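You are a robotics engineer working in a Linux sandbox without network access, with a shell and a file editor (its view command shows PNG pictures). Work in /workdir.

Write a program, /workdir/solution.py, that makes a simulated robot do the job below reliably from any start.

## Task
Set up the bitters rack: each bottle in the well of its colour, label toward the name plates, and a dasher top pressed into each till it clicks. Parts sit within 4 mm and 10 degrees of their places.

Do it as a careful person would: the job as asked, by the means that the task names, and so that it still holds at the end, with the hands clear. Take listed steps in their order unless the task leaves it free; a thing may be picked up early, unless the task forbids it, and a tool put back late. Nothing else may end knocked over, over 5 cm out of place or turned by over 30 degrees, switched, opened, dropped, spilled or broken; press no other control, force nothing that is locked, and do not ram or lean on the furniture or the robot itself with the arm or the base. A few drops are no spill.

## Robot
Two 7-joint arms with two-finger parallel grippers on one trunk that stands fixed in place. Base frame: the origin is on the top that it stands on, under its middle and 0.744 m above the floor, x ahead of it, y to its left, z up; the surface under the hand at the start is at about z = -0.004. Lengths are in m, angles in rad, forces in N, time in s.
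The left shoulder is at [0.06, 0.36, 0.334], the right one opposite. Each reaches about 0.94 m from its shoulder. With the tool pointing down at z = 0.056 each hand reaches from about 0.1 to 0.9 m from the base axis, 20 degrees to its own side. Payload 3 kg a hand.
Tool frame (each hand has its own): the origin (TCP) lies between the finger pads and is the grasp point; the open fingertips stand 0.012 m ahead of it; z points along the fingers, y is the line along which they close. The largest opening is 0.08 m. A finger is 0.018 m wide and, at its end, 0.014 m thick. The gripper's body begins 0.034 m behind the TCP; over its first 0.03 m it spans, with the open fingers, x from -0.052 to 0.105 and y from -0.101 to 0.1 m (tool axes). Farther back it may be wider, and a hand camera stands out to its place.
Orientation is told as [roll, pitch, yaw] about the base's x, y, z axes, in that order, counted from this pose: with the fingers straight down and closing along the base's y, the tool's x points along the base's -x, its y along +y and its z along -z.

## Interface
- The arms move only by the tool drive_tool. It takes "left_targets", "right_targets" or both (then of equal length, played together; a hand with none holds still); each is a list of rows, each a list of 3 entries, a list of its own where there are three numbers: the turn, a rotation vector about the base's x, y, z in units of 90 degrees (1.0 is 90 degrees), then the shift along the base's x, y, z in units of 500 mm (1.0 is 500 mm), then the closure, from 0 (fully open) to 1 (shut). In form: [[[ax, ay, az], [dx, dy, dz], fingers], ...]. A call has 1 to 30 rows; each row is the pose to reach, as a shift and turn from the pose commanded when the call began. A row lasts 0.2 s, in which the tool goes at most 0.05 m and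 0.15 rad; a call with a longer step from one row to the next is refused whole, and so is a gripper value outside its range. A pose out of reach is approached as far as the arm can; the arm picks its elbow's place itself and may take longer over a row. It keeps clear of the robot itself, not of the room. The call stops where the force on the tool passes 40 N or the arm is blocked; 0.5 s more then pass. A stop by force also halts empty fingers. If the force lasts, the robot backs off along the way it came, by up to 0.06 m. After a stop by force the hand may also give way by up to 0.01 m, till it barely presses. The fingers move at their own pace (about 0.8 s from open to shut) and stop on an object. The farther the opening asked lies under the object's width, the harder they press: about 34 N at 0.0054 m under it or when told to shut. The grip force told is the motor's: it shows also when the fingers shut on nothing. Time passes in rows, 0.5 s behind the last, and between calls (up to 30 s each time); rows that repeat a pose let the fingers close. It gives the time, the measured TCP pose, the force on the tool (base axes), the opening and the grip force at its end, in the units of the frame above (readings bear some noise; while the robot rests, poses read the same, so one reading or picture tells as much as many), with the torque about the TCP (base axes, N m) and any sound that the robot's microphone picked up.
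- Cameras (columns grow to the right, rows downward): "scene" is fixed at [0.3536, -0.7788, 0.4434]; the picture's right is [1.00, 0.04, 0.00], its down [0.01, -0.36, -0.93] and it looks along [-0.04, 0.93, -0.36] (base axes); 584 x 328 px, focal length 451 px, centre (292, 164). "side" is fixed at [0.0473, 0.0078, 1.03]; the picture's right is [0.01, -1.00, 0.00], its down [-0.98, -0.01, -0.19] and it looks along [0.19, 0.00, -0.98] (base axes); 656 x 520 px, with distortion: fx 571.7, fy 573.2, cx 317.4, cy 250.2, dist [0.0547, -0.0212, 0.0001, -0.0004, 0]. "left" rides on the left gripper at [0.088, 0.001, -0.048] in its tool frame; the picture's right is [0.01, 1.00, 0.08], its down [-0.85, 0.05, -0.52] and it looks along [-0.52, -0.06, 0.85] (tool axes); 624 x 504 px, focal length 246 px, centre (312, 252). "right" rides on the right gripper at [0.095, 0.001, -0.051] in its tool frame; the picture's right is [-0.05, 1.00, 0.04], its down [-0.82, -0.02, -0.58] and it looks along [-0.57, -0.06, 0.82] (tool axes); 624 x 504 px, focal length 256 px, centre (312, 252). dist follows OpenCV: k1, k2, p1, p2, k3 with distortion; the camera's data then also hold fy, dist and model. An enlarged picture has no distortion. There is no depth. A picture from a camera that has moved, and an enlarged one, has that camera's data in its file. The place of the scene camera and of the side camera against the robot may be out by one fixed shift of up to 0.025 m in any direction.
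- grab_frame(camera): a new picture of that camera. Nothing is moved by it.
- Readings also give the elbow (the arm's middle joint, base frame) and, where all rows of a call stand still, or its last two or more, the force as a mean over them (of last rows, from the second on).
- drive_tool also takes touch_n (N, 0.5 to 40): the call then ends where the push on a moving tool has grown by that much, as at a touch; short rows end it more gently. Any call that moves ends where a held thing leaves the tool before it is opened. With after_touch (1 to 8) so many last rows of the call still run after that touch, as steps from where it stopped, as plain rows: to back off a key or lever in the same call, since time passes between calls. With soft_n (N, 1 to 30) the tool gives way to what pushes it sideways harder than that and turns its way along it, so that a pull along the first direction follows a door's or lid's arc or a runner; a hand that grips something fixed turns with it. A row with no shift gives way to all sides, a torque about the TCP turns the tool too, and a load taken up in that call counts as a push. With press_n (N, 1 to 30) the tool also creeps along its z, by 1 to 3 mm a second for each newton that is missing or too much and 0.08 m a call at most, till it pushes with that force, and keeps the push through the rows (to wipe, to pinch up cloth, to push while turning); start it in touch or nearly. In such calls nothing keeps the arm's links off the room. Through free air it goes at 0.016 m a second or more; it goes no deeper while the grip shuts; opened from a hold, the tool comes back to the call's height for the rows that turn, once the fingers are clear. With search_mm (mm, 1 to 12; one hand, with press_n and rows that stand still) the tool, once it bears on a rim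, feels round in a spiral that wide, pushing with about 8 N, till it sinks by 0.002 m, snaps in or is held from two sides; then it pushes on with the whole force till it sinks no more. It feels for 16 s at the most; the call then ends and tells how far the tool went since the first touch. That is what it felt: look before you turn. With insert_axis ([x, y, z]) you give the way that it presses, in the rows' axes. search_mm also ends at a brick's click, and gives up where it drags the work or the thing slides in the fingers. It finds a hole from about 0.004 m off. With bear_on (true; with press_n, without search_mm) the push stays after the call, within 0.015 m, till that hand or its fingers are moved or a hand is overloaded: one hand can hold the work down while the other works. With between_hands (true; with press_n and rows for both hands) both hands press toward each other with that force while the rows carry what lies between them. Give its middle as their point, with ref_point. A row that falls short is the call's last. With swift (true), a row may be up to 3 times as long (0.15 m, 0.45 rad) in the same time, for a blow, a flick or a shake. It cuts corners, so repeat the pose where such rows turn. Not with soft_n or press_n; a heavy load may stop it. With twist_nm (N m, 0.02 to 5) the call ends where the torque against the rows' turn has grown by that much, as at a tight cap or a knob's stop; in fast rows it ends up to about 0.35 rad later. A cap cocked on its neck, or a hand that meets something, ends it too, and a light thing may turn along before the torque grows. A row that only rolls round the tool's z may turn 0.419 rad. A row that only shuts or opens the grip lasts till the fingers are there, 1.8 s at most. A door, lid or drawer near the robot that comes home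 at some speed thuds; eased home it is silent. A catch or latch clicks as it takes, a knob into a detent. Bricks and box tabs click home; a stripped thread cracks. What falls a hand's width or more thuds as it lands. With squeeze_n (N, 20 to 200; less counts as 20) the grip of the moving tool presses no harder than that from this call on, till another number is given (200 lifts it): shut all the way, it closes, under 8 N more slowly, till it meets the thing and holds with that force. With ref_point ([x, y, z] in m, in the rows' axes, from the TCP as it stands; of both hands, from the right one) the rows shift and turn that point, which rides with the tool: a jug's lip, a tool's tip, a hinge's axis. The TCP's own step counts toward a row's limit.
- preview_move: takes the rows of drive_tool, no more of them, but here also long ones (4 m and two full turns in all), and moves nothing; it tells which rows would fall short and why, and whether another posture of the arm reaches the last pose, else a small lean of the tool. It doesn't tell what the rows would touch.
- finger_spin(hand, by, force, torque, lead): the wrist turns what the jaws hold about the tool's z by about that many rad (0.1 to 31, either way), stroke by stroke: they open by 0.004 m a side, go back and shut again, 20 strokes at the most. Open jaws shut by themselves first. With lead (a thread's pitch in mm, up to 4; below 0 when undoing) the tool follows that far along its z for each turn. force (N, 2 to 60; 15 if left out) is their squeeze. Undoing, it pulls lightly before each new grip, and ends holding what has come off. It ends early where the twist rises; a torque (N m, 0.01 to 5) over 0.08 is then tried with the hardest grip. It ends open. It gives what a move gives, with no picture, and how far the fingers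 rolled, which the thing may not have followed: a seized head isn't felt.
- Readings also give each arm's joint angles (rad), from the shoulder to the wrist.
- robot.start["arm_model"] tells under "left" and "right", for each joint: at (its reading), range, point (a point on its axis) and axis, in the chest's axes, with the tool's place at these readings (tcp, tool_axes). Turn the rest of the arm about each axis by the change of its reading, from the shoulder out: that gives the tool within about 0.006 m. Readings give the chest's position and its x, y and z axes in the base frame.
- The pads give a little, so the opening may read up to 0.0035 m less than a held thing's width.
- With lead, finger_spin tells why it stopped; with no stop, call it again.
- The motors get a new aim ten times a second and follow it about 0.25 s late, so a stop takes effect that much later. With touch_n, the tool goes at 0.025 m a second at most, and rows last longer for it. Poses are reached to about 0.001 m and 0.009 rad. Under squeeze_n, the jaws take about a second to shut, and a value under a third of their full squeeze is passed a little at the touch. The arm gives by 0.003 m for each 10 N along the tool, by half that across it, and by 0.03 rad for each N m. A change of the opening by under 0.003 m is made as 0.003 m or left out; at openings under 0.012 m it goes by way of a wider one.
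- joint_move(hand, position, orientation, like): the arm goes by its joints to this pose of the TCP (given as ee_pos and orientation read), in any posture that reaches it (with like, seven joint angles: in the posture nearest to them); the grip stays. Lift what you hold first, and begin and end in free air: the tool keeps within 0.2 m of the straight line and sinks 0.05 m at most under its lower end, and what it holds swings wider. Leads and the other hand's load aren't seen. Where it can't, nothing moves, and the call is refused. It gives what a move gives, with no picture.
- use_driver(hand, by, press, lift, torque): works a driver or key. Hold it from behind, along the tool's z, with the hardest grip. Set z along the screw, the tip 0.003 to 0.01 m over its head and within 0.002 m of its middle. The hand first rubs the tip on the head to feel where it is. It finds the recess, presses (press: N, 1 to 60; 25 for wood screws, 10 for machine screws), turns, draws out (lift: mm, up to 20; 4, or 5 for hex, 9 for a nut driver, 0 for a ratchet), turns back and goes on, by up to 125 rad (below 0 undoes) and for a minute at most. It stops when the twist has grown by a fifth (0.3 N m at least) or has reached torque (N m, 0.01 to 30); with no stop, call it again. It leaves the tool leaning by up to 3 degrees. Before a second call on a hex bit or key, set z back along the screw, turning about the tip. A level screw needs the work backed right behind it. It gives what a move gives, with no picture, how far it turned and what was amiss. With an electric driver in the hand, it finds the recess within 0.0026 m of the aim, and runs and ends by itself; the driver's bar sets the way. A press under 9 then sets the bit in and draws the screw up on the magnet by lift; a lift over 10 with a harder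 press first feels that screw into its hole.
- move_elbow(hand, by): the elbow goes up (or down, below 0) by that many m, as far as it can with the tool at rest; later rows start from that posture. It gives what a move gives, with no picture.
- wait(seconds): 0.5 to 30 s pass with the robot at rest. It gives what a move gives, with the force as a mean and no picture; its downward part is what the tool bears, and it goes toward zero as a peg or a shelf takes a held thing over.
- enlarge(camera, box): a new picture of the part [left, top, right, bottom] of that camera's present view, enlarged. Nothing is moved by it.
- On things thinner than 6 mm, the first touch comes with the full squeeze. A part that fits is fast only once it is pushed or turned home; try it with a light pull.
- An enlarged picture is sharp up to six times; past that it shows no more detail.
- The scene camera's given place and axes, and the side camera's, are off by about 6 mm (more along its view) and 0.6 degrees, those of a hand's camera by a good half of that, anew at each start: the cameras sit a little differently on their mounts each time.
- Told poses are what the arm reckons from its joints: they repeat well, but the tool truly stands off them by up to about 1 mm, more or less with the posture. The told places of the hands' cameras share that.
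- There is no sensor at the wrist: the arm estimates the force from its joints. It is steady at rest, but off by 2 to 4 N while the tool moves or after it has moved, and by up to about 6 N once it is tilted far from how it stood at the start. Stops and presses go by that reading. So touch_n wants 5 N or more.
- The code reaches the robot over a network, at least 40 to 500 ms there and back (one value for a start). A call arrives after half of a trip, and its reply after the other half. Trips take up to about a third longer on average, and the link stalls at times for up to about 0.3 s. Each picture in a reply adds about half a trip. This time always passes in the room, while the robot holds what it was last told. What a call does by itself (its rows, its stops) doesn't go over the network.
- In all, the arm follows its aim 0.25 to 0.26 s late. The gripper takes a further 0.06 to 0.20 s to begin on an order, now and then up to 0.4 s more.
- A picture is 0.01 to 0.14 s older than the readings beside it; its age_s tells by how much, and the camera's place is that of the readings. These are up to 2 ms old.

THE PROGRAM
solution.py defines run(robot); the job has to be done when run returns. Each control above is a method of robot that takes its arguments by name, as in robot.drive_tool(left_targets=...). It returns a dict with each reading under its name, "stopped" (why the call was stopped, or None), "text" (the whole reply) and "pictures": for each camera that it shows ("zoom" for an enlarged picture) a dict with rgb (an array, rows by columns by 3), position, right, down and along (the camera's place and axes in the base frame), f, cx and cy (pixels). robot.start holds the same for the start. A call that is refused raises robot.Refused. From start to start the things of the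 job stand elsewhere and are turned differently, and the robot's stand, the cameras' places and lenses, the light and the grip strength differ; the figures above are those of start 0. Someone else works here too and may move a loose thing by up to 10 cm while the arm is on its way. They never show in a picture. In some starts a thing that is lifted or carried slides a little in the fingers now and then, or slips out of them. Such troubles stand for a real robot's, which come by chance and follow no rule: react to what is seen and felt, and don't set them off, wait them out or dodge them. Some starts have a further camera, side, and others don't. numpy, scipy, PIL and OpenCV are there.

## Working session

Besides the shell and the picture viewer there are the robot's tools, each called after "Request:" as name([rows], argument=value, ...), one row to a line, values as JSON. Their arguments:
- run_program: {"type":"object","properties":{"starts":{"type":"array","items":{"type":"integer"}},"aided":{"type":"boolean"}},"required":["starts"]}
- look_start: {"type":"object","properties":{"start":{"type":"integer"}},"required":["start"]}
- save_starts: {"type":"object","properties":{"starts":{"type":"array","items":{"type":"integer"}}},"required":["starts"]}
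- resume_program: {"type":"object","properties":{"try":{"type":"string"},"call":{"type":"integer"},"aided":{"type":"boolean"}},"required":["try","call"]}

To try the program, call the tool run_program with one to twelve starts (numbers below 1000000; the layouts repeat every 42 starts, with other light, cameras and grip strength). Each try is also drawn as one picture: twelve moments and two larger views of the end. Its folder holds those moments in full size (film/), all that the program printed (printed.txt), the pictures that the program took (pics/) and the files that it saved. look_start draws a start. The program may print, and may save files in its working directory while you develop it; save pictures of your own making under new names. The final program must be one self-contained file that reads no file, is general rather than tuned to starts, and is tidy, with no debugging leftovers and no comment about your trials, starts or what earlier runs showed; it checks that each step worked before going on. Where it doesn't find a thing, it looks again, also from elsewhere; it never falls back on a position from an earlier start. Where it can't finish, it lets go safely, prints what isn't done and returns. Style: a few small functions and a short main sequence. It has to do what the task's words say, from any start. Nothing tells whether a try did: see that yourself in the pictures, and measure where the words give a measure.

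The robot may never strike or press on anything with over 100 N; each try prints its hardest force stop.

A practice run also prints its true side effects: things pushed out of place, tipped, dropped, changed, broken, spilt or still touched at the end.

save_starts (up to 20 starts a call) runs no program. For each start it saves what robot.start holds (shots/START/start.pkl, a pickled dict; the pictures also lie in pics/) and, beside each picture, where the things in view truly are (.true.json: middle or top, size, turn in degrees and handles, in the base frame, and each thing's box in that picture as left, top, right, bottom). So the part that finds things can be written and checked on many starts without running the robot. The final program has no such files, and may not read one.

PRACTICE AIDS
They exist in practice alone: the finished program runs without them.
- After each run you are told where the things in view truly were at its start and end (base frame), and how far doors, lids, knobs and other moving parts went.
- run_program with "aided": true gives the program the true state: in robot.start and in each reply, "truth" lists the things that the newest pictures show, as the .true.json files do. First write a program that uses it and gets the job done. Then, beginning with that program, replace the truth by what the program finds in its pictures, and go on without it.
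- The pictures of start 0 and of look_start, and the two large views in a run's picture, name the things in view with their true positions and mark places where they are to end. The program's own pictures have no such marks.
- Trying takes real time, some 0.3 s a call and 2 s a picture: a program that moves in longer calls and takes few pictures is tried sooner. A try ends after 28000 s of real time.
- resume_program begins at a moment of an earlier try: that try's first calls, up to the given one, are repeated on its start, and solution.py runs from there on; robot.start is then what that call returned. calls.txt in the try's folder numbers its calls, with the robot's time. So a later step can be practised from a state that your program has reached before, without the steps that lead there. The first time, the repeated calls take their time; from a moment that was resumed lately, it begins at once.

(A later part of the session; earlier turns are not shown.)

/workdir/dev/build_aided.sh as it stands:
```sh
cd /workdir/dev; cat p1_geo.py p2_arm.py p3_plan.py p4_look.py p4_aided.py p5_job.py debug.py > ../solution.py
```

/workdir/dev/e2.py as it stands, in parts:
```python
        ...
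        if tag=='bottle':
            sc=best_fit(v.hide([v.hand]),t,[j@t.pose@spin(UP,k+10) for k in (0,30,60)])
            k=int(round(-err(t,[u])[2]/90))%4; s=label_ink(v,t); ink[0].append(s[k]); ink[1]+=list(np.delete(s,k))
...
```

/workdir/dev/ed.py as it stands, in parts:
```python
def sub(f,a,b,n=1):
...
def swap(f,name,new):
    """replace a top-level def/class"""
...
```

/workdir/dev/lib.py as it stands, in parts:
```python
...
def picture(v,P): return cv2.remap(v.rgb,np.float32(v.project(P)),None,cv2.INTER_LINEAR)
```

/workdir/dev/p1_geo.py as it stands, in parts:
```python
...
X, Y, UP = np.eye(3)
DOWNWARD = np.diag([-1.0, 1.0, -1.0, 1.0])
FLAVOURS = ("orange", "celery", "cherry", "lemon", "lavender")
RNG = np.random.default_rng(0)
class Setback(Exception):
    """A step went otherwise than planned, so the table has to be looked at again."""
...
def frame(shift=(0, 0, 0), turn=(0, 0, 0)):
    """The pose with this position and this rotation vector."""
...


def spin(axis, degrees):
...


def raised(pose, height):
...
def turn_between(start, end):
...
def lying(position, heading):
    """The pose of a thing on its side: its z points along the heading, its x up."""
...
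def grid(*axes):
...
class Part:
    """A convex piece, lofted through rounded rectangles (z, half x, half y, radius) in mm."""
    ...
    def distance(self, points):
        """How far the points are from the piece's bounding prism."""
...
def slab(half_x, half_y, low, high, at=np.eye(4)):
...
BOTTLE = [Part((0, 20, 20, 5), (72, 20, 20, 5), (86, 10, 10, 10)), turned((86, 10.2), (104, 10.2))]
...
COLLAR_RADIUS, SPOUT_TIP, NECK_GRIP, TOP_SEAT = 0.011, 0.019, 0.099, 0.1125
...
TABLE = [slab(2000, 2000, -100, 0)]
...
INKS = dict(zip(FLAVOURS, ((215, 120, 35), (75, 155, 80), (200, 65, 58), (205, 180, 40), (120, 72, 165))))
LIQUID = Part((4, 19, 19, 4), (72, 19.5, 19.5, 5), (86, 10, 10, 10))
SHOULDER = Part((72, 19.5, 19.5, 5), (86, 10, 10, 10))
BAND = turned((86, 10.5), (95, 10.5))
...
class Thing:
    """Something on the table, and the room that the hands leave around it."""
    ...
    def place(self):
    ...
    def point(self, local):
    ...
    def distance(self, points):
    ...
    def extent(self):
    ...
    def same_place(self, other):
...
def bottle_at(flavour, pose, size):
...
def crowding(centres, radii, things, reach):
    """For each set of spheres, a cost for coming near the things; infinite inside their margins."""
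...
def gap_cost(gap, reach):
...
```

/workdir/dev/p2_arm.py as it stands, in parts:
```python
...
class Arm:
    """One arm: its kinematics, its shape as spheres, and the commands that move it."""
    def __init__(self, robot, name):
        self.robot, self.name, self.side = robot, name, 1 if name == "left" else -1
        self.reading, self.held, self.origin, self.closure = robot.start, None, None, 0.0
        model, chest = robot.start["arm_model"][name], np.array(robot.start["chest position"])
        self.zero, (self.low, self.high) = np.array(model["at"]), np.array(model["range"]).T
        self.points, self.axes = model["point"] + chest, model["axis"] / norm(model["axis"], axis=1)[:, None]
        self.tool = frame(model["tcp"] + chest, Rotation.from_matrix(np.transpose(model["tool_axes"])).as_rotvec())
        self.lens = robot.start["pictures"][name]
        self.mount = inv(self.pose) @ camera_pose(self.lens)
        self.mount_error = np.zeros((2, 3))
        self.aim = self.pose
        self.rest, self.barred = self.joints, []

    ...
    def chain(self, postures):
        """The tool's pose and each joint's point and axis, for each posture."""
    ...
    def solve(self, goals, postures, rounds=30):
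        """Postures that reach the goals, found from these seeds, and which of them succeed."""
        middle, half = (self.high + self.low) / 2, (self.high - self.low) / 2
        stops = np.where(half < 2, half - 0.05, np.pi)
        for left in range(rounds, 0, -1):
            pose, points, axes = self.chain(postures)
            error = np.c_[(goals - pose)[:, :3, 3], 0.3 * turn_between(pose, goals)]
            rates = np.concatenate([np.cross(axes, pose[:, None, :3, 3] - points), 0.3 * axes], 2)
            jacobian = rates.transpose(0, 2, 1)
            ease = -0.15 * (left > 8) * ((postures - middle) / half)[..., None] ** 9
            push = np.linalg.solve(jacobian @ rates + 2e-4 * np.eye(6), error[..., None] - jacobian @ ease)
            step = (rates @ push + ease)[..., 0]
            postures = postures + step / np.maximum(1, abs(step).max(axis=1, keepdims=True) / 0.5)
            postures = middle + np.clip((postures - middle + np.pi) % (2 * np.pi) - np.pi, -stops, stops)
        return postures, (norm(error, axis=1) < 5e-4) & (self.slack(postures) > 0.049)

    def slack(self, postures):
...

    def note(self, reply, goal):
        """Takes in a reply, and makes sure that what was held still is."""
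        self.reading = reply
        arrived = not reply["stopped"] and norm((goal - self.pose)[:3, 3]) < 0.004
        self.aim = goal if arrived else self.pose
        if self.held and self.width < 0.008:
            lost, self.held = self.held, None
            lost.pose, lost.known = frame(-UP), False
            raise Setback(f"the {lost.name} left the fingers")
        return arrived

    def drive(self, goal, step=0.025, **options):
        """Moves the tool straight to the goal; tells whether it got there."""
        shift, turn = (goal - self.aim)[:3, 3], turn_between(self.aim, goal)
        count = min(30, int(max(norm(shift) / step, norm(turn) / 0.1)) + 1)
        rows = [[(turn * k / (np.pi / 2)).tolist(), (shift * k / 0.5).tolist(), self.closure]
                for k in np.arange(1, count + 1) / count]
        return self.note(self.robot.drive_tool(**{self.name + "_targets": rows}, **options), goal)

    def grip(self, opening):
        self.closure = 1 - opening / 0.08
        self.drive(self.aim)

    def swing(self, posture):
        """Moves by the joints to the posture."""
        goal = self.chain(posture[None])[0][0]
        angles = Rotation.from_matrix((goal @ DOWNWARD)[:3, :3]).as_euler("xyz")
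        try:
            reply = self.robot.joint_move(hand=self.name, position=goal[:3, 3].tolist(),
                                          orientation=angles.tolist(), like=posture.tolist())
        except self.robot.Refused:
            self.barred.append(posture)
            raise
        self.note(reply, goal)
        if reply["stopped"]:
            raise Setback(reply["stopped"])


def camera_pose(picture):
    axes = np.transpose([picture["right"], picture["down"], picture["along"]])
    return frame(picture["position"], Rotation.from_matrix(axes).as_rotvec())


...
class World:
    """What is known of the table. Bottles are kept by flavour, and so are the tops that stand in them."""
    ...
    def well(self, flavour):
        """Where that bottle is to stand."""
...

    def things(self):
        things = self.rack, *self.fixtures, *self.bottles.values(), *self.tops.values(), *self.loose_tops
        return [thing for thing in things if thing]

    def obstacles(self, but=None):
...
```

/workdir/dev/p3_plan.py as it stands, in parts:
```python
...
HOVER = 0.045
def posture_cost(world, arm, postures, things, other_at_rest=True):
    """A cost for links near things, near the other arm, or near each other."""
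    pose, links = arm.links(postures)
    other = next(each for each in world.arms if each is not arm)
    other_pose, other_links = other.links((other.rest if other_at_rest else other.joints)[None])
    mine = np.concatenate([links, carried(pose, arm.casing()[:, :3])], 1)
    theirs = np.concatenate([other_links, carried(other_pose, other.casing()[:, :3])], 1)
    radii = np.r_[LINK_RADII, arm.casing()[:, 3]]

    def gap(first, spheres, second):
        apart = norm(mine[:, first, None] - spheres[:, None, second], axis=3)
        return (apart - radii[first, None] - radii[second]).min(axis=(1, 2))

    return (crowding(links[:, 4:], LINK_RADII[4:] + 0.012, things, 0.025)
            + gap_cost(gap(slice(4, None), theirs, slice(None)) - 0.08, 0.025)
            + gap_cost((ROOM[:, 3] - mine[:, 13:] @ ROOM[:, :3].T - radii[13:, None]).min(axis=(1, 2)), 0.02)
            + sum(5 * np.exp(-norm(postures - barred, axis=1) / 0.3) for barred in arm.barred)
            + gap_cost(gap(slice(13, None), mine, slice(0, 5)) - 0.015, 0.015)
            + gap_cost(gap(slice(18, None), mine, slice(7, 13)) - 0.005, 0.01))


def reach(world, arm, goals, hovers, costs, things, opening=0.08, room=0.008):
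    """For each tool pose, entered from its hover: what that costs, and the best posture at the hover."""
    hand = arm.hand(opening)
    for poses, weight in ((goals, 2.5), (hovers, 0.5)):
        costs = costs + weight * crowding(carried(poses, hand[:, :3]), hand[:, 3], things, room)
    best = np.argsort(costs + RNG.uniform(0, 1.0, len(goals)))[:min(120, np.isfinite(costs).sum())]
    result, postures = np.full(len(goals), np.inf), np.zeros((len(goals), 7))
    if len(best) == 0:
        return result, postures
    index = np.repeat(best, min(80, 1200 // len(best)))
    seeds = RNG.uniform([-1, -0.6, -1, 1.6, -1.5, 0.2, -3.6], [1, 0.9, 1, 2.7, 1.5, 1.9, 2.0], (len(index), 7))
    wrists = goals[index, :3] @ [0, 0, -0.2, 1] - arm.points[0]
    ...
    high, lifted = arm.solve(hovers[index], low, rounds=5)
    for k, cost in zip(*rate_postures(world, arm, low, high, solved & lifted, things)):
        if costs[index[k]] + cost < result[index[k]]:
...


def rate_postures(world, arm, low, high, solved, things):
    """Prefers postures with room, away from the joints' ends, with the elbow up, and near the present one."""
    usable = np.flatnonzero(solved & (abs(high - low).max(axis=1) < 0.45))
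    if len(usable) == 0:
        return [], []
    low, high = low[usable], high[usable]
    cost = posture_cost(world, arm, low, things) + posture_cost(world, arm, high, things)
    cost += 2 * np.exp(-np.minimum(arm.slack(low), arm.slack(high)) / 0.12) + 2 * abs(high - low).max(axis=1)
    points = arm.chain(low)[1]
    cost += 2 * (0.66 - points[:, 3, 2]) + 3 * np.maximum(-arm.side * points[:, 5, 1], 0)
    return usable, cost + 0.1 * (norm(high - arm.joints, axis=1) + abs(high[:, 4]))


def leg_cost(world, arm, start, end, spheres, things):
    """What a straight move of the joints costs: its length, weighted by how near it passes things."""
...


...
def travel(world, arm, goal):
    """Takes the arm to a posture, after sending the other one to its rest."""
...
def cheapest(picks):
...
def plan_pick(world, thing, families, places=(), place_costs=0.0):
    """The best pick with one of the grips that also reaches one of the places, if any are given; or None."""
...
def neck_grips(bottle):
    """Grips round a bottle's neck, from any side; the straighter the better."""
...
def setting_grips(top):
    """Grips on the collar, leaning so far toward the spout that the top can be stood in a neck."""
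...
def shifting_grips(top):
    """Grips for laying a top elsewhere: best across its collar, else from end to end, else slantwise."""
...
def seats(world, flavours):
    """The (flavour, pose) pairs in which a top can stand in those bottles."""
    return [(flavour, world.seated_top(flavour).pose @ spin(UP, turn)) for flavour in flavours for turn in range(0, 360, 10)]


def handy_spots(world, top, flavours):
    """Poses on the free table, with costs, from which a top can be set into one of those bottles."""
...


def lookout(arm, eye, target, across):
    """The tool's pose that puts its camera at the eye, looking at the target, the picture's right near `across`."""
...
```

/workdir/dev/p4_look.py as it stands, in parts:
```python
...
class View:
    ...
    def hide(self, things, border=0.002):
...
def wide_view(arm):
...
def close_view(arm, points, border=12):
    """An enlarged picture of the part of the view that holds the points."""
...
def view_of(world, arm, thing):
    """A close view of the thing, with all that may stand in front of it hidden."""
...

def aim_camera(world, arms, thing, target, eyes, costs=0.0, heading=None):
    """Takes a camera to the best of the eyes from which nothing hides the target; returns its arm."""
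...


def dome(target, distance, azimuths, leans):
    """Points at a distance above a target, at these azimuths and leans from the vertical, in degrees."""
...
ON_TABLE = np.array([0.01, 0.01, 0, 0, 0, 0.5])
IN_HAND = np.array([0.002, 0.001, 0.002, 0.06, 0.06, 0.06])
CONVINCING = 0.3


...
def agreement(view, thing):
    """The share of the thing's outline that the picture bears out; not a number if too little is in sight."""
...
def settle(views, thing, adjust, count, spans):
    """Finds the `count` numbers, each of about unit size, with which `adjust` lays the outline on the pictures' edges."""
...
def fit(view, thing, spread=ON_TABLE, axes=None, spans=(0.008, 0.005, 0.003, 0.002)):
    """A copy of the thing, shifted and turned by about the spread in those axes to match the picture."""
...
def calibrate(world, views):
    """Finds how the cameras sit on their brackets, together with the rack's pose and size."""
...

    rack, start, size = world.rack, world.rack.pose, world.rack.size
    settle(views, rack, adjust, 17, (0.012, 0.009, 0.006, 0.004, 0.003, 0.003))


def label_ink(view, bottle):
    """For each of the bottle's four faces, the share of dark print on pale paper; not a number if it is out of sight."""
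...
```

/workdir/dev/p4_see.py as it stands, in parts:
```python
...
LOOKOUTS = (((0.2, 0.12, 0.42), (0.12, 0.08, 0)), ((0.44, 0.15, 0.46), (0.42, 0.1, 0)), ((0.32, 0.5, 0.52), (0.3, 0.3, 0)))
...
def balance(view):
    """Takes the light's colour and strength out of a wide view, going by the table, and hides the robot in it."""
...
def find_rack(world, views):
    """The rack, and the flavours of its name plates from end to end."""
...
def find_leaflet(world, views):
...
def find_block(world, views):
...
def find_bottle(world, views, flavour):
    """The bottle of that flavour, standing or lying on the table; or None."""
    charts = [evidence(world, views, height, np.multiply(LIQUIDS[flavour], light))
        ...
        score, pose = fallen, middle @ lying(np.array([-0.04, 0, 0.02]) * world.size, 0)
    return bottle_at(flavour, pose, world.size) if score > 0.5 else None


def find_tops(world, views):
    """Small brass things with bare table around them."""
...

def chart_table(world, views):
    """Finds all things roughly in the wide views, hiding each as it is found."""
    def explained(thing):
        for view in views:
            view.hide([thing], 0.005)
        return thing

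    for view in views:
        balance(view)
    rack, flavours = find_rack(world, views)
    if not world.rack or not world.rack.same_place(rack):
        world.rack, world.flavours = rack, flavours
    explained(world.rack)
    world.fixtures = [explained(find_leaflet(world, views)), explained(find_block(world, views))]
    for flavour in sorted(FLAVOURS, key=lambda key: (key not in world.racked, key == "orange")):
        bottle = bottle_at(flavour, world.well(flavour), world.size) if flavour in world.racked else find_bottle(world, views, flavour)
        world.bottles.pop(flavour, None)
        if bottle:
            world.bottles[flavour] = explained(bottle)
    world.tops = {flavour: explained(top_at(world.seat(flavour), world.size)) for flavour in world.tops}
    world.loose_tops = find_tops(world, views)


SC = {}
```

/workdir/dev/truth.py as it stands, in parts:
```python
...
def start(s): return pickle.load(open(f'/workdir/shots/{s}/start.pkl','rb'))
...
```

View /workdir/view/a.jpg

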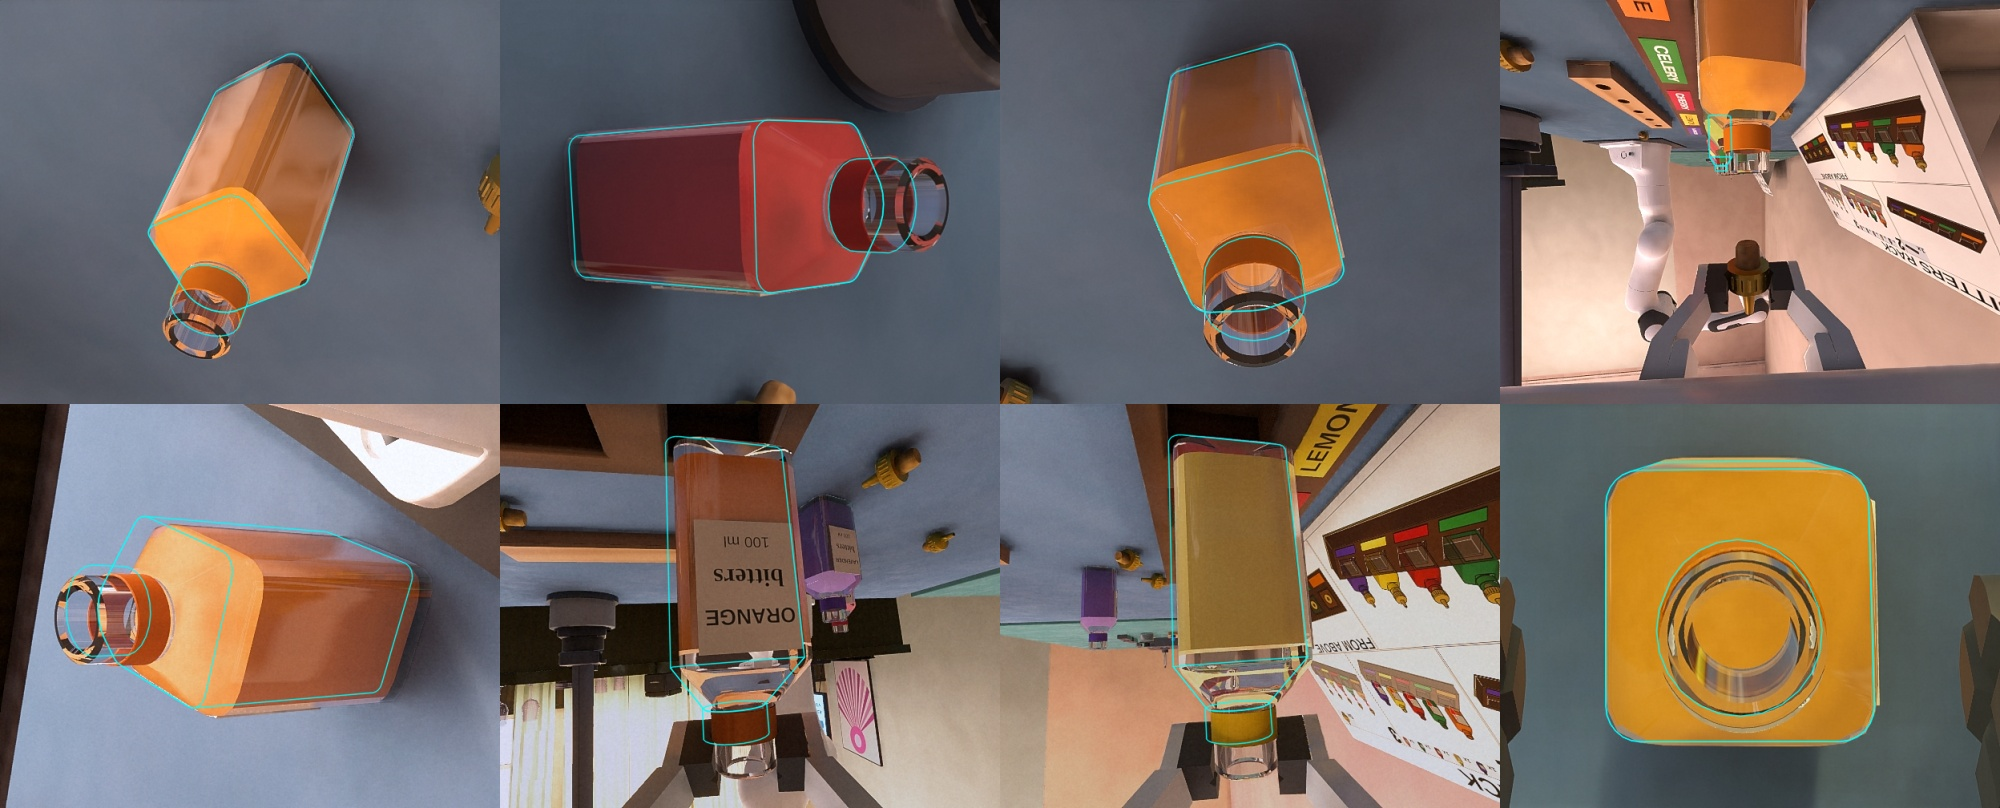

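```bash
cd /workdir/dev; python3 - <<'E'
from ed import *
sub('p1_geo.py','LIQUID = Part((4, 19, 19, 4),','LIQUID = Part((5, 18.5, 18.5, 4),')
sub('p1_geo.py','SHOULDER = Part((72,','SHOULDER = Part((68, 17.8, 17.8, 3), (72,')
# arm
sub('p2_arm.py','self.rest, self.barred = self.joints, []','self.rest, self.barred, self.snapped = self.joints, [], False')
s=open('p2_arm.py').read(); a=s.index('    def note('); b=s.index('def camera_pose')
s=s[:a]+'''    def note(self, reply, goal):
        """Takes in a reply, and makes sure that what was held still is."""
        self.reading = reply
        self.snapped |= "snap" in (reply.get("heard") or "")
        arrived = not reply["stopped"] and norm((goal - self.pose)[:3, 3]) < 0.003
        self.aim = goal if arrived else self.pose
        if self.held and (self.width < 0.008 or "left the tool" in (reply["stopped"] or "")):
            lost, self.held = self.held, None
            lost.pose = self.origin[-1] @ lost.pose
            raise Setback(f"the {lost.name} left the fingers")
        return arrived

    def trace(self, poses, **options):
        """Takes the tool through the poses; tells whether it got to the last."""
        rows = [[(turn_between(self.aim, pose) / (np.pi / 2)).tolist(), (2 * (pose - self.aim)[:3, 3]).tolist(), self.closure]
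                for pose in poses]
        return self.note(self.robot.drive_tool(**{self.name + "_targets": rows}, **options), poses[-1])

    def drive(self, goal, step=0.012, **options):
        """Moves the tool straight to the goal; tells whether it got there."""
        shift, turn = (goal - self.aim)[:3, 3], self.aim[:3, :3].T @ turn_between(self.aim, goal)
        count = min(30, int(max(norm(shift) / step, norm(turn) / 0.1)) + 1)
        return self.trace([frame(shift * k) @ self.aim @ frame(turn=turn * k) for k in np.arange(1, count + 1) / count], **options)

    def grip(self, opening):
        self.closure = 1 - opening / 0.08
        self.trace([self.aim])

    def swing(self, posture):
        """Moves by the joints to the posture, or in rows along the same way if that is refused."""
        way = self.chain(np.linspace(self.joints, posture, 31)[1:])[0]
        angles = Rotation.from_matrix((way[-1] @ DOWNWARD)[:3, :3]).as_euler("xyz")
        try:
            self.note(self.robot.joint_move(hand=self.name, position=way[-1, :3, 3].tolist(),
                                            orientation=angles.tolist(), like=posture.tolist()), way[-1])
        except self.robot.Refused:
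            self.trace(way)
        if self.reading["stopped"] or norm((way[-1] - self.pose)[:3, 3]) > 0.01:
            self.barred.append(posture)
            raise Setback(f"the {self.name} arm fell short of its goal")


'''+s[b:]
open('p2_arm.py','w').write(s)
# planner
swap('p3_plan.py','rate_postures','''def rate_postures(world, arm, low, high, solved, things):
    """Prefers postures with room, that move freely, with the elbow up, on the arm's own side and near the present one."""
    usable = np.flatnonzero(solved & (abs(high - low).max(axis=1) < 0.45))
    if len(usable) == 0:
        return [], []
    low, high = low[usable], high[usable]
    pose, points, axes = arm.chain(low)
    freedom = np.linalg.svd(joint_rates(pose, points, axes), compute_uv=False)[:, -1]
    cost = posture_cost(world, arm, low, things) + posture_cost(world, arm, high, things)
    cost += 2 * np.exp(-np.minimum(arm.slack(low), arm.slack(high)) / 0.12) + 2 * abs(high - low).max(axis=1)
    cost += 4 * gap_cost(freedom - 0.02, 0.025) + 0.08 * low[:, 4] ** 4
    cost += 2 * (0.66 - points[:, 3, 2]) + 2 * np.maximum(-arm.side * points[:, 5, 1], 0)
    return usable, cost + 0.1 * norm(high - arm.joints, axis=1)
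''')
sub('p2_arm.py','rates = np.concatenate([np.cross(axes, pose[:, None, :3, 3] - points), 0.3 * axes], 2)','rates = joint_rates(pose, points, axes)')
sub('p2_arm.py','def camera_pose','''def joint_rates(pose, points, axes):
    """How each joint shifts and turns the tool."""
    return np.concatenate([np.cross(axes, pose[:, None, :3, 3] - points), 0.3 * axes], 2)


def camera_pose''')
sub('p3_plan.py','+ gap_cost(gap(slice(4, None), theirs, slice(None)) - 0.08, 0.025)','+ 2 * gap_cost(gap(slice(4, None), theirs, slice(None)) - 0.035, 0.03)')
sub('p3_plan.py','1200 // len(best)','1800 // len(best)')
sub('p3_plan.py','world.seated_top(flavour).pose','world.seat(flavour)')
swap('p3_plan.py','seats','''def seats(world):
    """The flavours, poses and costs of the ways a top can stand in a bottle; middle ones first, while there is room."""
    return zip(*[(flavour, world.seat(flavour) @ spin(UP, turn), 0.5 * abs(world.flavours.index(flavour) - 2))
                 for flavour in world.untopped for turn in range(0, 360, 10)])


def free_places(world, thing, room):
    """Poses on the table, turned at random, with that much room around them."""
    places = grid(np.arange(0.16, 0.46, 0.03), np.arange(-0.42, 0.43, 0.03), [world.height])
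    gaps = [other.distance(places) for other in world.obstacles(but=thing) if other.parts is not TABLE]
    return np.array([frame(place, UP * heading) for place in places[np.min(gaps, axis=0) > room]
                     for heading in RNG.uniform(0, 2 * np.pi, 5)])
''')
swap('p3_plan.py','handy_spots','''def handy_spots(world, top):
    """Poses on the free table, with costs, from which a top can be set into a bottle once all are racked."""
    spots = free_places(world, top, 0.045) @ lying(UP * COLLAR_RADIUS * top.size, 0)
    world = filled(world)
    things, grips = world.obstacles(but=top), setting_grips(top)
    goals, costs = np.array(list(seats(world))[1]) @ grips.poses[0], np.inf
    for arm in world.arms:
        setting = reach(world, arm, goals, raised(goals, HOVER), 0, things, grips.opening)[0].min()
        picking = reach(world, arm, spots @ grips.poses[0], spots @ grips.hovers[0], 0, things, room=0.02)[0]
        costs = np.minimum(costs, setting + picking)
    return spots[np.isfinite(costs)], costs[np.isfinite(costs)]


def filled(world):
    """The world as it will be with every bottle in its well."""
    return replace(world, bottles={key: replace(bottle, pose=world.well(key)) for key, bottle in world.bottles.items()})
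''')
sub('p2_arm.py','''    def things(self):''','''    def follow_rack(self):
        """Puts what stands in the rack where the rack now is."""
        for flavour in self.racked:
            self.bottles[flavour].pose = self.well(flavour)
        for flavour, top in self.tops.items():
            top.pose = self.seat(flavour)

    def things(self):''')
# looking
swap('p4_look.py','fit','''def fit(view, thing, spread, axes, spans):
    """A copy of the thing, shifted and turned by about the spread in those axes to match the picture."""
    def adjust(values):
        moved.pose = axes @ frame(*(values * spread).reshape(2, 3)) @ inv(axes) @ thing.pose

    moved = replace(thing)
    settle([view], moved, adjust, 6, spans)
    return moved
''')
swap('p4_look.py','best_fit','''def locate(view, thing, poses=(), spread=ON_TABLE, axes=None):
    """Gives the thing the best pose that a fit from its own or one of the poses finds; returns how well that agrees."""
    fits = [fit(view, replace(thing, pose=pose), spread, frame(pose[:3, 3]) if axes is None else axes, SPANS[first:])
            for pose in (thing.pose, *poses) for first in (0, 2)]
    scores = [agreement(view, each) for each in fits]
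    best = np.nan_to_num(scores).argmax()
    if scores[best] > CONVINCING:
        thing.pose = fits[best].pose
    return scores[best]
''')
sub('p4_look.py','CONVINCING = 0.3\n','SPANS = 0.008, 0.005, 0.003, 0.002\nCONVINCING = 0.3\n')
swap('p4_see.py','chart_table','''def chart_table(world, views):
    """Finds all things roughly in the wide views, hiding each as it is found."""
    def explained(thing):
        for view in views:
            view.hide([thing], 0.005)
        return thing

    rack, flavours = find_rack(world, [balance(view) for view in views])
    if not world.rack or not world.rack.same_place(rack):
        world.rack, world.flavours = rack, flavours
    world.follow_rack()
    for thing in (world.rack, *world.tops.values(), *map(world.bottles.get, world.racked)):
        explained(thing)
    world.fixtures = [explained(find_leaflet(world, views)), explained(find_block(world, views))]
    for flavour in FLAVOURS[::-1]:
        if flavour not in world.racked:
            world.bottles[flavour] = explained(find_bottle(world, views, flavour))
    world.loose_tops = find_tops(world, views)


def survey(world):
    """Looks over the whole table with both hands, each time from a little elsewhere."""
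    views, first = [], not world.rack
    for arm, (eye, target) in product(world.arms, np.array(LOOKOUTS)):
        eyes = eye + RNG.uniform(-0.04, 0.04, (4, 3)) * (not first)
        goals = np.array([lookout(arm, each * [1, arm.side, 1], target * [1, arm.side, 1], Y) for each in eyes])
        travel(world, arm, best_posture(world, [arm], goals, goals)[1])
        views.append(wide_view(arm))
    chart_table(world, views)
    if not world.arms[0].mount_error.any():
        close = [rack_view(world, arm, *angles) for arm in world.arms[::-1] for angles in RACK_ANGLES]
        calibrate(world, [view.hide(world.bottles.values(), 0.008) for view in close + [balance(view) for view in views]])
        chart_table(world, views)


# ---------------------------------------------------------------- looking closely

RACK_ANGLES = (180, 5, 0), (90, 33, 80), (-90, 33, -80), (180, 42, -150)


def rack_view(world, arm, azimuth, lean, heading):
    """A view of the name plates from about that side, with the camera turned about so."""
    target, swerves = world.rack.point([0, -0.02, 0.038]), np.array([-50, -25, 0, 25, 50])
    eyes = dome(target, 0.29, arm.side * azimuth + swerves, [lean, lean / 2])
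    aim_camera(world, [arm], world.rack, target, eyes, grid(abs(swerves) / 40, [0, 1.5]).sum(axis=1), arm.side * heading)
    return view_of(world, arm, world.rack)


def look_at(world, thing, lean, costs=0.0):
    """A view of the thing from the best of twelve sides."""
    target = thing.extent().mean(axis=0)
    eyes = dome(target, 0.27, range(0, 360, 30), [lean, lean / 2 + 12])
    costs = np.repeat(costs + RNG.uniform(0, 1, 12), 2) + [0, 1.5] * 12
    return view_of(world, aim_camera(world, world.arms, thing, target, eyes, costs), thing)


def find_label(world, bottle):
    """Looks round the standing bottle till its label is seen, and turns its pose to match; tells whether it was."""
    inks, costs, sides = np.full(4, np.nan), np.zeros(12), dome(0, 1, range(0, 360, 30), [90])
    for look in range(4):
        view = look_at(world, bottle, 47, costs)
        if not locate(view, bottle, [bottle.pose @ spin(UP, turn) for turn in (30, 60) if look == 0]) > CONVINCING:
            return False
        inks = np.fmax(inks, label_ink(view, bottle))
        guesses = np.nan_to_num(inks, nan=0.05 if np.isnan(inks).sum() == 1 else 0)
        if guesses.max() >= 0.05:
            bottle.pose = bottle.pose @ spin(UP, 90 * guesses.argmax())
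            return True
        unseen = np.array([-(bottle.pose @ spin(UP, 90 * k))[:3, 1] for k in np.flatnonzero(np.isnan(inks))])
        costs = -12 * np.clip(sides @ unseen.reshape(-1, 3).T - 0.35, 0, 0.35).sum(axis=1)
    return False


def examine(world, thing):
    """Measures a thing from close by. What is not there is struck from the lists."""
    flavour = thing.name.split()[0]
    if thing in world.loose_tops:
        turns = [thing.pose @ spin(X, turn) for turn in range(45, 360, 45)]
        thing.known = locate(look_at(world, thing, 5), thing, turns) > CONVINCING
    elif not thing.upright:
        ends = [thing.pose @ frame(UP * 0.04) @ spin(X, turn) @ frame(UP * -0.04) for turn in (-15, 15, 165, 180, 195)]
        thing.known = locate(look_at(world, thing, 5), thing, ends) > CONVINCING
    elif flavour in FLAVOURS and flavour not in world.racked:
        thing.known = find_label(world, thing)
    else:
        thing.known = any(locate(look_at(world, thing, lean), thing) > CONVINCING for lean in (35, 20, 47))
    if thing is world.rack:
        world.follow_rack()
    if not thing.known and thing in world.loose_tops:
        world.loose_tops.remove(thing)
    elif not thing.known:
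        world.racked.discard(flavour)
        world.tops = {key: top for key, top in world.tops.items() if top is not thing and key != flavour}
        raise Setback(f"the {thing.name} is not where it seemed to be")


def recheck(world, arm, thing, spread=ON_TABLE):
    """Measures the thing from where the hand is, if it can be seen from there."""
    if locate(view_of(world, arm, thing), thing, spread=spread) <= CONVINCING:
        thing.known = False
        raise Setback(f"the {thing.name} is not where it was")


def check_hold(arm, others=()):
    """Measures how the held thing now sits in the fingers; returns the view, which shows the other points too."""
    load = arm.load()
    view = close_view(arm, np.vstack([load.extent(), *others]))
    swings = [arm.pose @ spin(Y, turn) @ arm.held.pose for turn in (-7, 7)]
    if not locate(view.hide([view.hand] * (load.parts is BOTTLE), 0), load, swings, IN_HAND, arm.pose) > CONVINCING:
        raise Setback(f"the {load.name} is askew in the fingers")
    arm.held.pose = inv(arm.pose) @ load.pose
    return view
''')
sub('p4_see.py','''lying on the table; or None."""''','''lying on the table; failing that, its well is the place to look."""''')
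sub('p4_see.py','return bottle_at(flavour, pose, world.size) if score > 0.5 else None','return bottle_at(flavour, pose if score > 0.7 else world.well(flavour), world.size)')
sub('p4_look.py','''0.003, 0.003))
''','''0.003, 0.003))
    rack.known = True
''')
swap('p4_look.py','aim_camera','''def aim_camera(world, arms, thing, target, eyes, costs, heading=None):
    """Takes a camera to the best of the eyes from which nothing hides the target; returns its arm."""
    sights = target + (eyes - target)[:, None] * np.linspace(0.1, 0.9, 20)[:, None]
    costs = costs + np.minimum(4 * crowding(sights, 0.0, world.obstacles(but=thing), 0.015), 6)
    costs += 30 * np.maximum(0.16 - eyes[:, 0], 0)
    turns, choices = np.arange(0, 360, 30), []
    costs = costs[:, None] + (0 * turns if heading is None else 6 - 6 * np.cos(np.radians(turns - heading)))
    for arm in arms:
        goals = np.array([lookout(arm, eye, target, spin(UP, turn)[:3, 1]) for eye in eyes for turn in turns])
        totals, postures = reach(world, arm, goals, goals, costs.ravel(), world.obstacles(), room=0.03)
        choices.append((totals.min(), arm, postures[totals.argmin()]))
    cost, arm, posture = min(choices, key=lambda choice: choice[0])
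    if np.isinf(cost):
        raise Setback(f"no camera gets near the {thing.name}")
    travel(world, arm, posture)
    return arm
''')
sub('p3_plan.py','def leg_cost','''def best_posture(world, arms, goals, hovers, costs=0.0, opening=0.08):
    """The arm that best reaches one of the goals, its posture at the hover, and which goal that is."""
    choices = [(*reach(world, arm, goals, hovers, costs, world.obstacles(), opening), arm) for arm in arms]
    costs, postures, arm = min(choices, key=lambda choice: choice[0].min())
    if np.isinf(costs.min()):
        raise Setback("no posture of the arm reaches there")
    return arm, postures[costs.argmin()], costs.argmin()


def leg_cost''')
sub('p3_plan.py','''    best = np.argsort(costs + RNG.uniform(0, 1.0, len(goals)))''','''    best = np.argsort(costs - RNG.exponential(1.0, len(goals)))''')
E
cat > p5_job.py <<'E'
# ---------------------------------------------------------------- handling

NUDGED = np.array([0.001, 0.001, 0, 0, 0, 0.005])


def fetch(world, pick):
    """Carries out a pick, looking at the thing once more from right above it."""
    arm, thing = pick.arm, pick.thing
    arm.grip(pick.opening)
    travel(world, arm, pick.posture)
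    recheck(world, arm, thing)
    hover, grip = thing.pose @ pick.hover, thing.pose @ pick.grip
    if norm((hover - arm.aim)[:3, 3]) > 0.008 or norm(turn_between(hover, arm.aim)) > 0.2:
        raise Setback(f"the {thing.name} has moved")
    reached = arm.drive(hover) and arm.drive(grip, step=0.005, touch_n=8)
    if reached:
        arm.grip(0.0)
    if not reached or arm.width < 0.016:
        arm.barred.append(pick.posture)
        arm.grip(pick.opening)
        arm.drive(hover)
        raise Setback(f"the fingers did not get round the {thing.name}")
    arm.held, arm.origin, thing.pose = thing, (pick.posture, hover, grip), inv(arm.pose) @ thing.pose
    arm.drive(hover)
    return arm


def bring_over(world, arm, places, costs=0.0):
    """Carries the held thing to just above the best of the places; returns which that is."""
    goals = np.array(places) @ inv(arm.held.pose)
    _, posture, choice = best_posture(world, [arm], goals, raised(goals, HOVER), costs, arm.width + 0.012)
    travel(world, arm, posture)
    return choice


def lower(arm, place, depth=0.0):
    """Lowers the held thing onto its place, or into a hole that deep, feeling for the hole if it meets the rim."""
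    goal = place @ inv(arm.held.pose)
    arm.drive(raised(goal, depth + 0.008))
    arm.drive(raised(goal, -0.002), step=0.003, touch_n=7)
    if depth and (arm.pose - goal)[2, 3] > depth / 2:
        arm.trace([arm.aim] * 3, press_n=8, search_mm=4, insert_axis=[0, 0, -1])
    if (arm.pose - goal)[2, 3] > max(depth / 2, 0.005):
        arm.barred.append(arm.joints)
        raise Setback(f"the {arm.held.name} did not go down all the way")


def let_go(arm, hover=None):
    thing, arm.held = arm.held, None
    thing.pose = arm.pose @ thing.pose
    arm.grip(arm.width + 0.012)
    arm.drive(raised(arm.aim, HOVER) if hover is None else hover)


def set_aside(world, pick, spots, costs=0.0):
    """Moves a thing to the best of these spots on the table."""
    arm = fetch(world, pick)
    spot = spots[bring_over(world, arm, spots, costs)]
    check_hold(arm)
    lower(arm, spot)
    let_go(arm)
    pick.thing.pose, pick.thing.known = spot, False


def rack_bottle(world, arm, flavour):
    """Stands the held bottle in its well."""
    bottle = arm.held
    bring_over(world, arm, [world.well(flavour)])
    recheck(world, arm, world.rack, NUDGED)
    check_hold(arm)
    lower(arm, world.well(flavour), WELL_DEPTH)
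    let_go(arm)
    world.racked.add(flavour)
    bottle.pose = world.well(flavour)
    recheck(world, arm, bottle, NUDGED)


def set_top(world, arm):
    """Stands the held top in the neck of a bottle that has none."""
    top, (flavours, places, costs) = arm.held, seats(world)
    choice = bring_over(world, arm, places, costs)
    flavour, seat = flavours[choice], places[choice]
    bottle = world.bottles[flavour]
    arm.drive(raised(seat @ inv(top.pose), 0.025))
    view = check_hold(arm, [bottle.point(BAND.points)])
    band = replace(bottle, looks=bottle.looks[-1:])
    if not locate(view, band, spread=[0.002, 0.002, 0, 0, 0, 0], axes=view.told) > CONVINCING:
        bottle.known = False
        raise Setback(f"the {bottle.name} is not where it was")
    seat, arm.snapped = frame(band.place - bottle.place) @ seat, False
    lower(arm, seat, CORK_DEPTH)
    let_go(arm)
    world.loose_tops.remove(top)
    world.tops[flavour], top.pose = top, seat
    if arm.snapped:
        world.clicked.add(flavour)
    recheck(world, arm, top, [0.001, 0.001, 0.002, 0.02, 0.02, 0])


def press_top(world, flavour):
    """Pushes a top home with the shut fingertips, and listens for its click."""
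    def over_spout(turn):
        return frame(top.point(UP * SPOUT_TIP) + UP * 0.02) @ spin(UP, turn) @ DOWNWARD

    top, turns = world.tops[flavour], range(0, 360, 30)
    goals = np.array([over_spout(turn) for turn in turns])
    arm, posture, choice = best_posture(world, world.arms, goals, raised(goals, 0.03), opening=0.0)
    arm.grip(0.0)
    travel(world, arm, posture)
    recheck(world, arm, top, NUDGED)
    start, arm.snapped = over_spout(turns[choice]), False
    arm.drive(start)
    arm.drive(raised(start, -0.028), step=0.001, touch_n=32)
    arm.drive(raised(start, 0.03))
    if not arm.snapped:
        raise Setback(f"no click from the top of the {flavour} bottle")
    world.clicked.add(flavour)
    recheck(world, arm, top, NUDGED)


# ---------------------------------------------------------------- the job

def shift_top(world, tops):
    """Lays the handiest of these tops where it can be picked for setting; tells whether one could be reached."""
    plans = {top: handy_spots(world, top) for top in tops}
    pick = cheapest(plan_pick(world, top, shifting_grips(top), *plans[top]) for top in tops if len(plans[top][0]))
    if pick:
        set_aside(world, pick, *plans[pick.thing])
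    return bool(pick)


def hemmed_in(world, top):
    """Whether racking the bottles would make this top hard to reach."""
    if world.rack.distance(top.place[None])[0] > 0.09:
        return False
    now, later = (plan_pick(state, top, shifting_grips(top)) for state in (world, filled(world)))
    return now and (not later or later.cost > max(now.cost + 1.5, 7))


def next_bottle(world):
    if shift_top(world, [top for top in world.loose_tops if hemmed_in(world, top)]):
        return
    for flavour in world.flavours:
        bottle = world.bottles[flavour]
        if flavour in world.racked:
            continue
        if not bottle.known:
            examine(world, bottle)
        places = [world.well(flavour)] if bottle.upright else free_places(world, bottle, 0.07)
        pick = plan_pick(world, bottle, [neck_grips(bottle)], places)
        if pick:
            return rack_bottle(world, fetch(world, pick), flavour) if bottle.upright else set_aside(world, pick, places)
    raise Setback("no grip reaches the remaining bottles")


def next_top(world):
    _, places, costs = seats(world)
    pick = cheapest(plan_pick(world, top, [setting_grips(top)], places, costs) for top in world.loose_tops)
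    if pick:
        set_top(world, fetch(world, pick))
    elif not shift_top(world, world.loose_tops):
        raise Setback("no further top is in sight and within reach")


def advance(world):
    """Does the next step of the job."""
    for thing in (world.rack, *map(world.bottles.get, world.racked), *world.tops.values(), *world.loose_tops):
        if not thing.known:
            examine(world, thing)
    if len(world.racked) < len(FLAVOURS):
        next_bottle(world)
    elif world.untopped:
        next_top(world)
    else:
        press_top(world, next(flavour for flavour in world.flavours if flavour not in world.clicked))


def rise(world):
    """Takes the hands up and back from where they start."""
    for arm in world.arms:
        arm.drive(raised(arm.aim, 0.42 - arm.aim[2, 3]), step=0.025)
        arm.drive(frame([0.46, 0.36 * arm.side, 0.42]) @ DOWNWARD, step=0.025)
        eye, target = np.multiply(LOOKOUTS[-1], [1, arm.side, 1])
        arm.rest = arm.solve(lookout(arm, eye, target, Y)[None], np.array([[-0.5, -0.3, 0, 2, 0, 1.8, -0.5]]))[0][0]


def stand_back(world):
    """Lifts the hands off the work, returns what they hold to where it came from, and takes them to their rest."""
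    for arm in sorted(world.arms, key=lambda each: each.aim[2, 3]):
        if arm.aim[2, 3] < 0.25:
            arm.drive(raised(arm.aim, HOVER), touch_n=12)
        if arm.held:
            posture, hover, grip = arm.origin
            travel(world, arm, posture)
            arm.drive(hover)
            arm.drive(grip, step=0.005, touch_n=7)
            let_go(arm, hover)
        travel(world, arm, arm.rest)


def report(world):
    for flavour in FLAVOURS:
        if flavour not in world.racked:
            print(f"Not done: the {flavour} bottle is not in its well.")
        if flavour not in world.clicked:
            print(f"Not done: the {flavour} bottle has no top clicked in.")


def run(robot):
    unseen = Thing("unseen", [slab(200, 900, 0, 290)], frame(X * 0.62))
    world = World([Arm(robot, "left"), Arm(robot, "right")], [unseen])
    rise(world)
    for attempts_left in range(15, -2, -1):
        try:
            if attempts_left > 0 and len(world.clicked) < len(FLAVOURS):
                stand_back(world)
                survey(world)
                while len(world.clicked) < len(FLAVOURS):
                    advance(world)
            stand_back(world)
            break
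        except (Setback, robot.Refused) as trouble:
            print(f"Looking again: {trouble}.")
    report(world)
E
sed -i 's/^COLLAR_RADIUS, SPOUT_TIP, NECK_GRIP, TOP_SEAT = .*/&\nWELL_DEPTH, CORK_DEPTH = 0.025, 0.0105/' p1_geo.py
cat > debug.py <<'E'


import pickle,time,sys,builtins
LOG=[];EV=[];_run=run;W=[None]
def note(*a): EV.append(f'[{SPY.n}] '+' '.join(map(str,a)))
def print(*a): note(*a); builtins.print(f'[{SPY.n}]',*a)
class Spy:
    def __init__(s,r): s.r=r; s.start=r.start; s.Refused=r.Refused; s.S=dict(r.start); s.n=0
    def __getattr__(s,n):
        def call(**k):
            if s.n>1100: raise SystemExit
            try: r=getattr(s.r,n)(**k)
            except s.r.Refused as e:
                note('REFUSED',n,e,np.round(k.get('like',0),2),s.S.get(k.get('hand','')+'_joint angles')); raise
            s.n+=1
            if r['pictures']:
                h=k['camera']; f=sys._getframe(1); st=[]; th=None
                while f: st.append(f.f_code.co_name); th=th or f.f_locals.get('load') or f.f_locals.get('thing'); f=f.f_back
                kind=th.name.split()[-1] if th else ''
                tag='calib' if 'rack_view' in st else 'survey' if 'survey' in st else 'held_'+kind if 'check_hold' in st else ('re_' if 'fetch' in st else 'press_' if 'press_top' in st else 'put_')+kind if 'recheck' in st else kind
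                LOG.append(dict(tag=tag,arm=h,truth=r.get('truth'),call=s.n,reading={a:b for a,b in s.S.items() if a.startswith(h)},guess=th and th.pose,name=th and th.name,fits=[]))
            elif n!='preview_move':
                s.S.update(r); h=k.get('hand') or ('left' if 'left_targets' in k else 'right')
                ex={a[-20:]:b for a,b in r.items() if not a.startswith(('stopped','text','time','truth','pictures','chest','left_','right_','left joints','right joints','stops so'))}
                st=r['stopped'][:90] if r['stopped'] and 'as much as was asked' not in r['stopped'] else ''
                if n=='joint_move' and abs(np.array(k['like'])-r[h+'_joint angles']).max()>.3: ex['posture']=(np.round(k['like'],2).tolist(),r[h+'_joint angles'])
                if ex or st: note('!',n,h,st,ex)
            return r
        return call
def _wrap(name,fmt,pre=lambda a:None):
    f=globals()[name]
    def g(*a,**k):
        p=pre(a); r=f(*a,**k); t=fmt(a,r,p)
        if t: note(name,t)
        return r
    globals()[name]=g
_wrap('fetch',lambda a,r,p:f'{a[1].thing.name[:6]} {r.name[0]} c{a[1].cost:.1f} w{r.width*1000:.1f} tilt {np.degrees(np.arccos(-r.pose[2,2])):.0f}',lambda a:note('plan',a[1].thing.name,a[1].thing.place.round(3),a[1].arm.name,a[1].posture.round(2)))
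_wrap('lower',lambda a,r,p:((a[0].load().place-a[1][:3,3])*1000).round(1).tolist())
_wrap('press_top',lambda a,r,p:a[1])
_wrap('chart_table',lambda a,r,p:{k:np.round(np.float64(v),1).tolist() for k,v in SC.items()})
_wrap('calibrate',lambda a,r,p:[(x.mount_error*1000).ravel().round(1).tolist() for x in a[0].arms]+[a[0].rack.place.round(4),round(a[0].size,4)])
def _fit(a,r,p):
    LOG[-1]['fits'].append((a[1].name,p,a[1].pose,r))
    return f"{LOG[-1]['tag']} {a[1].name} {r:.2f} {((a[1].pose-p)[:3,3]*1000).round(1)} {np.degrees(turn_between(p,a[1].pose)).round(1)}"
_wrap('locate',_fit,lambda a:a[1].pose)
def run(robot):
    global SPY
    SPY=Spy(robot); t=time.time(); np.set_printoptions(suppress=True,linewidth=200)
    try: _run(SPY)
    finally:
        pickle.dump(LOG,open('log.pkl','wb')); open('events.txt','w').write('\n'.join(EV)+'\n'); print('real %.0f cpu %.0f'%(time.time()-t,time.process_time()))
E
cat > build.sh <<'E'
cd /workdir/dev; cat p1_geo.py p2_arm.py p3_plan.py p4_look.py p4_see.py p5_job.py $1 > ../solution.py; python3 -m py_compile ../solution.py; rm -rf ../__pycache__
E
rm build_aided.sh p4_aided.py; sh build.sh debug.py; sed -i 's/best_fit(\(.*\),t,\[/locate(\1,t,[/' e2.py
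```

```text
(no output)
```

Request:
run_program(starts=[3], aided=true)

```text
start 3: the program ran to its end; ended at 902 s after 473 calls; force stops 0; side effects: none; picture: runs/014_start3/film.png
truly, at the start (base frame, m): bitters rack middle [0.411, 0.093, 0.015], turned -105.0 degrees; orange bitters bottle middle [0.318, -0.179, 0.047], turned 53.0 degrees; celery bitters bottle middle [0.477, 0.307, 0.047], turned 9.0 degrees; cherry bitters bottle middle [0.138, -0.063, 0.047], turned 122.0 degrees; lemon bitters bottle middle [0.289, 0.27, 0.047], turned 88.0 degrees; lavender bitters bottle middle [0.193, 0.351, 0.047], turned -8.0 degrees; dasher top middle [0.179, 0.012, 0.007], turned -8.0 degrees; dasher top middle [0.398, -0.164, 0.007], turned -84.0 degrees; dasher top middle [0.155, -0.18, 0.007], turned -94.0 degrees; dasher top middle [0.499, -0.052, 0.006], turned -43.0 degrees; dasher top middle [0.244, 0.147, 0.007], turned 180.0 degrees; leaflet middle [0.657, -0.082, 0.133], turned -94.0 degrees; dasher block middle [0.271, 0.011, 0.004], turned -100.0 degrees
truly, at the end (base frame, m): bitters rack middle [0.411, 0.093, 0.015], turned -105.0 degrees; orange bitters bottle middle [0.46, 0.223, 0.061], turned -105.0 degrees; celery bitters bottle middle [0.442, 0.156, 0.061], turned -105.0 degrees; cherry bitters bottle middle [0.424, 0.089, 0.061], turned -105.0 degrees; lemon bitters bottle middle [0.405, 0.023, 0.061], turned -105.0 degrees; lavender bitters bottle middle [0.389, -0.044, 0.061], turned -104.0 degrees; dasher top middle [0.46, 0.223, 0.12], turned 75.0 degrees; dasher top middle [0.424, 0.089, 0.12], turned -80.0 degrees; dasher top middle [0.442, 0.156, 0.12], turned -1.0 degrees; dasher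 top middle [0.389, -0.044, 0.12], turned -43.0 degrees; dasher top middle [0.405, 0.023, 0.12], turned -46.0 degrees
[203] Looking again: the top left the fingers.
[315] Looking again: the top is not where it was.
[352] Looking again: the top did not go down all the way.
[472] real 797 cpu 199
```

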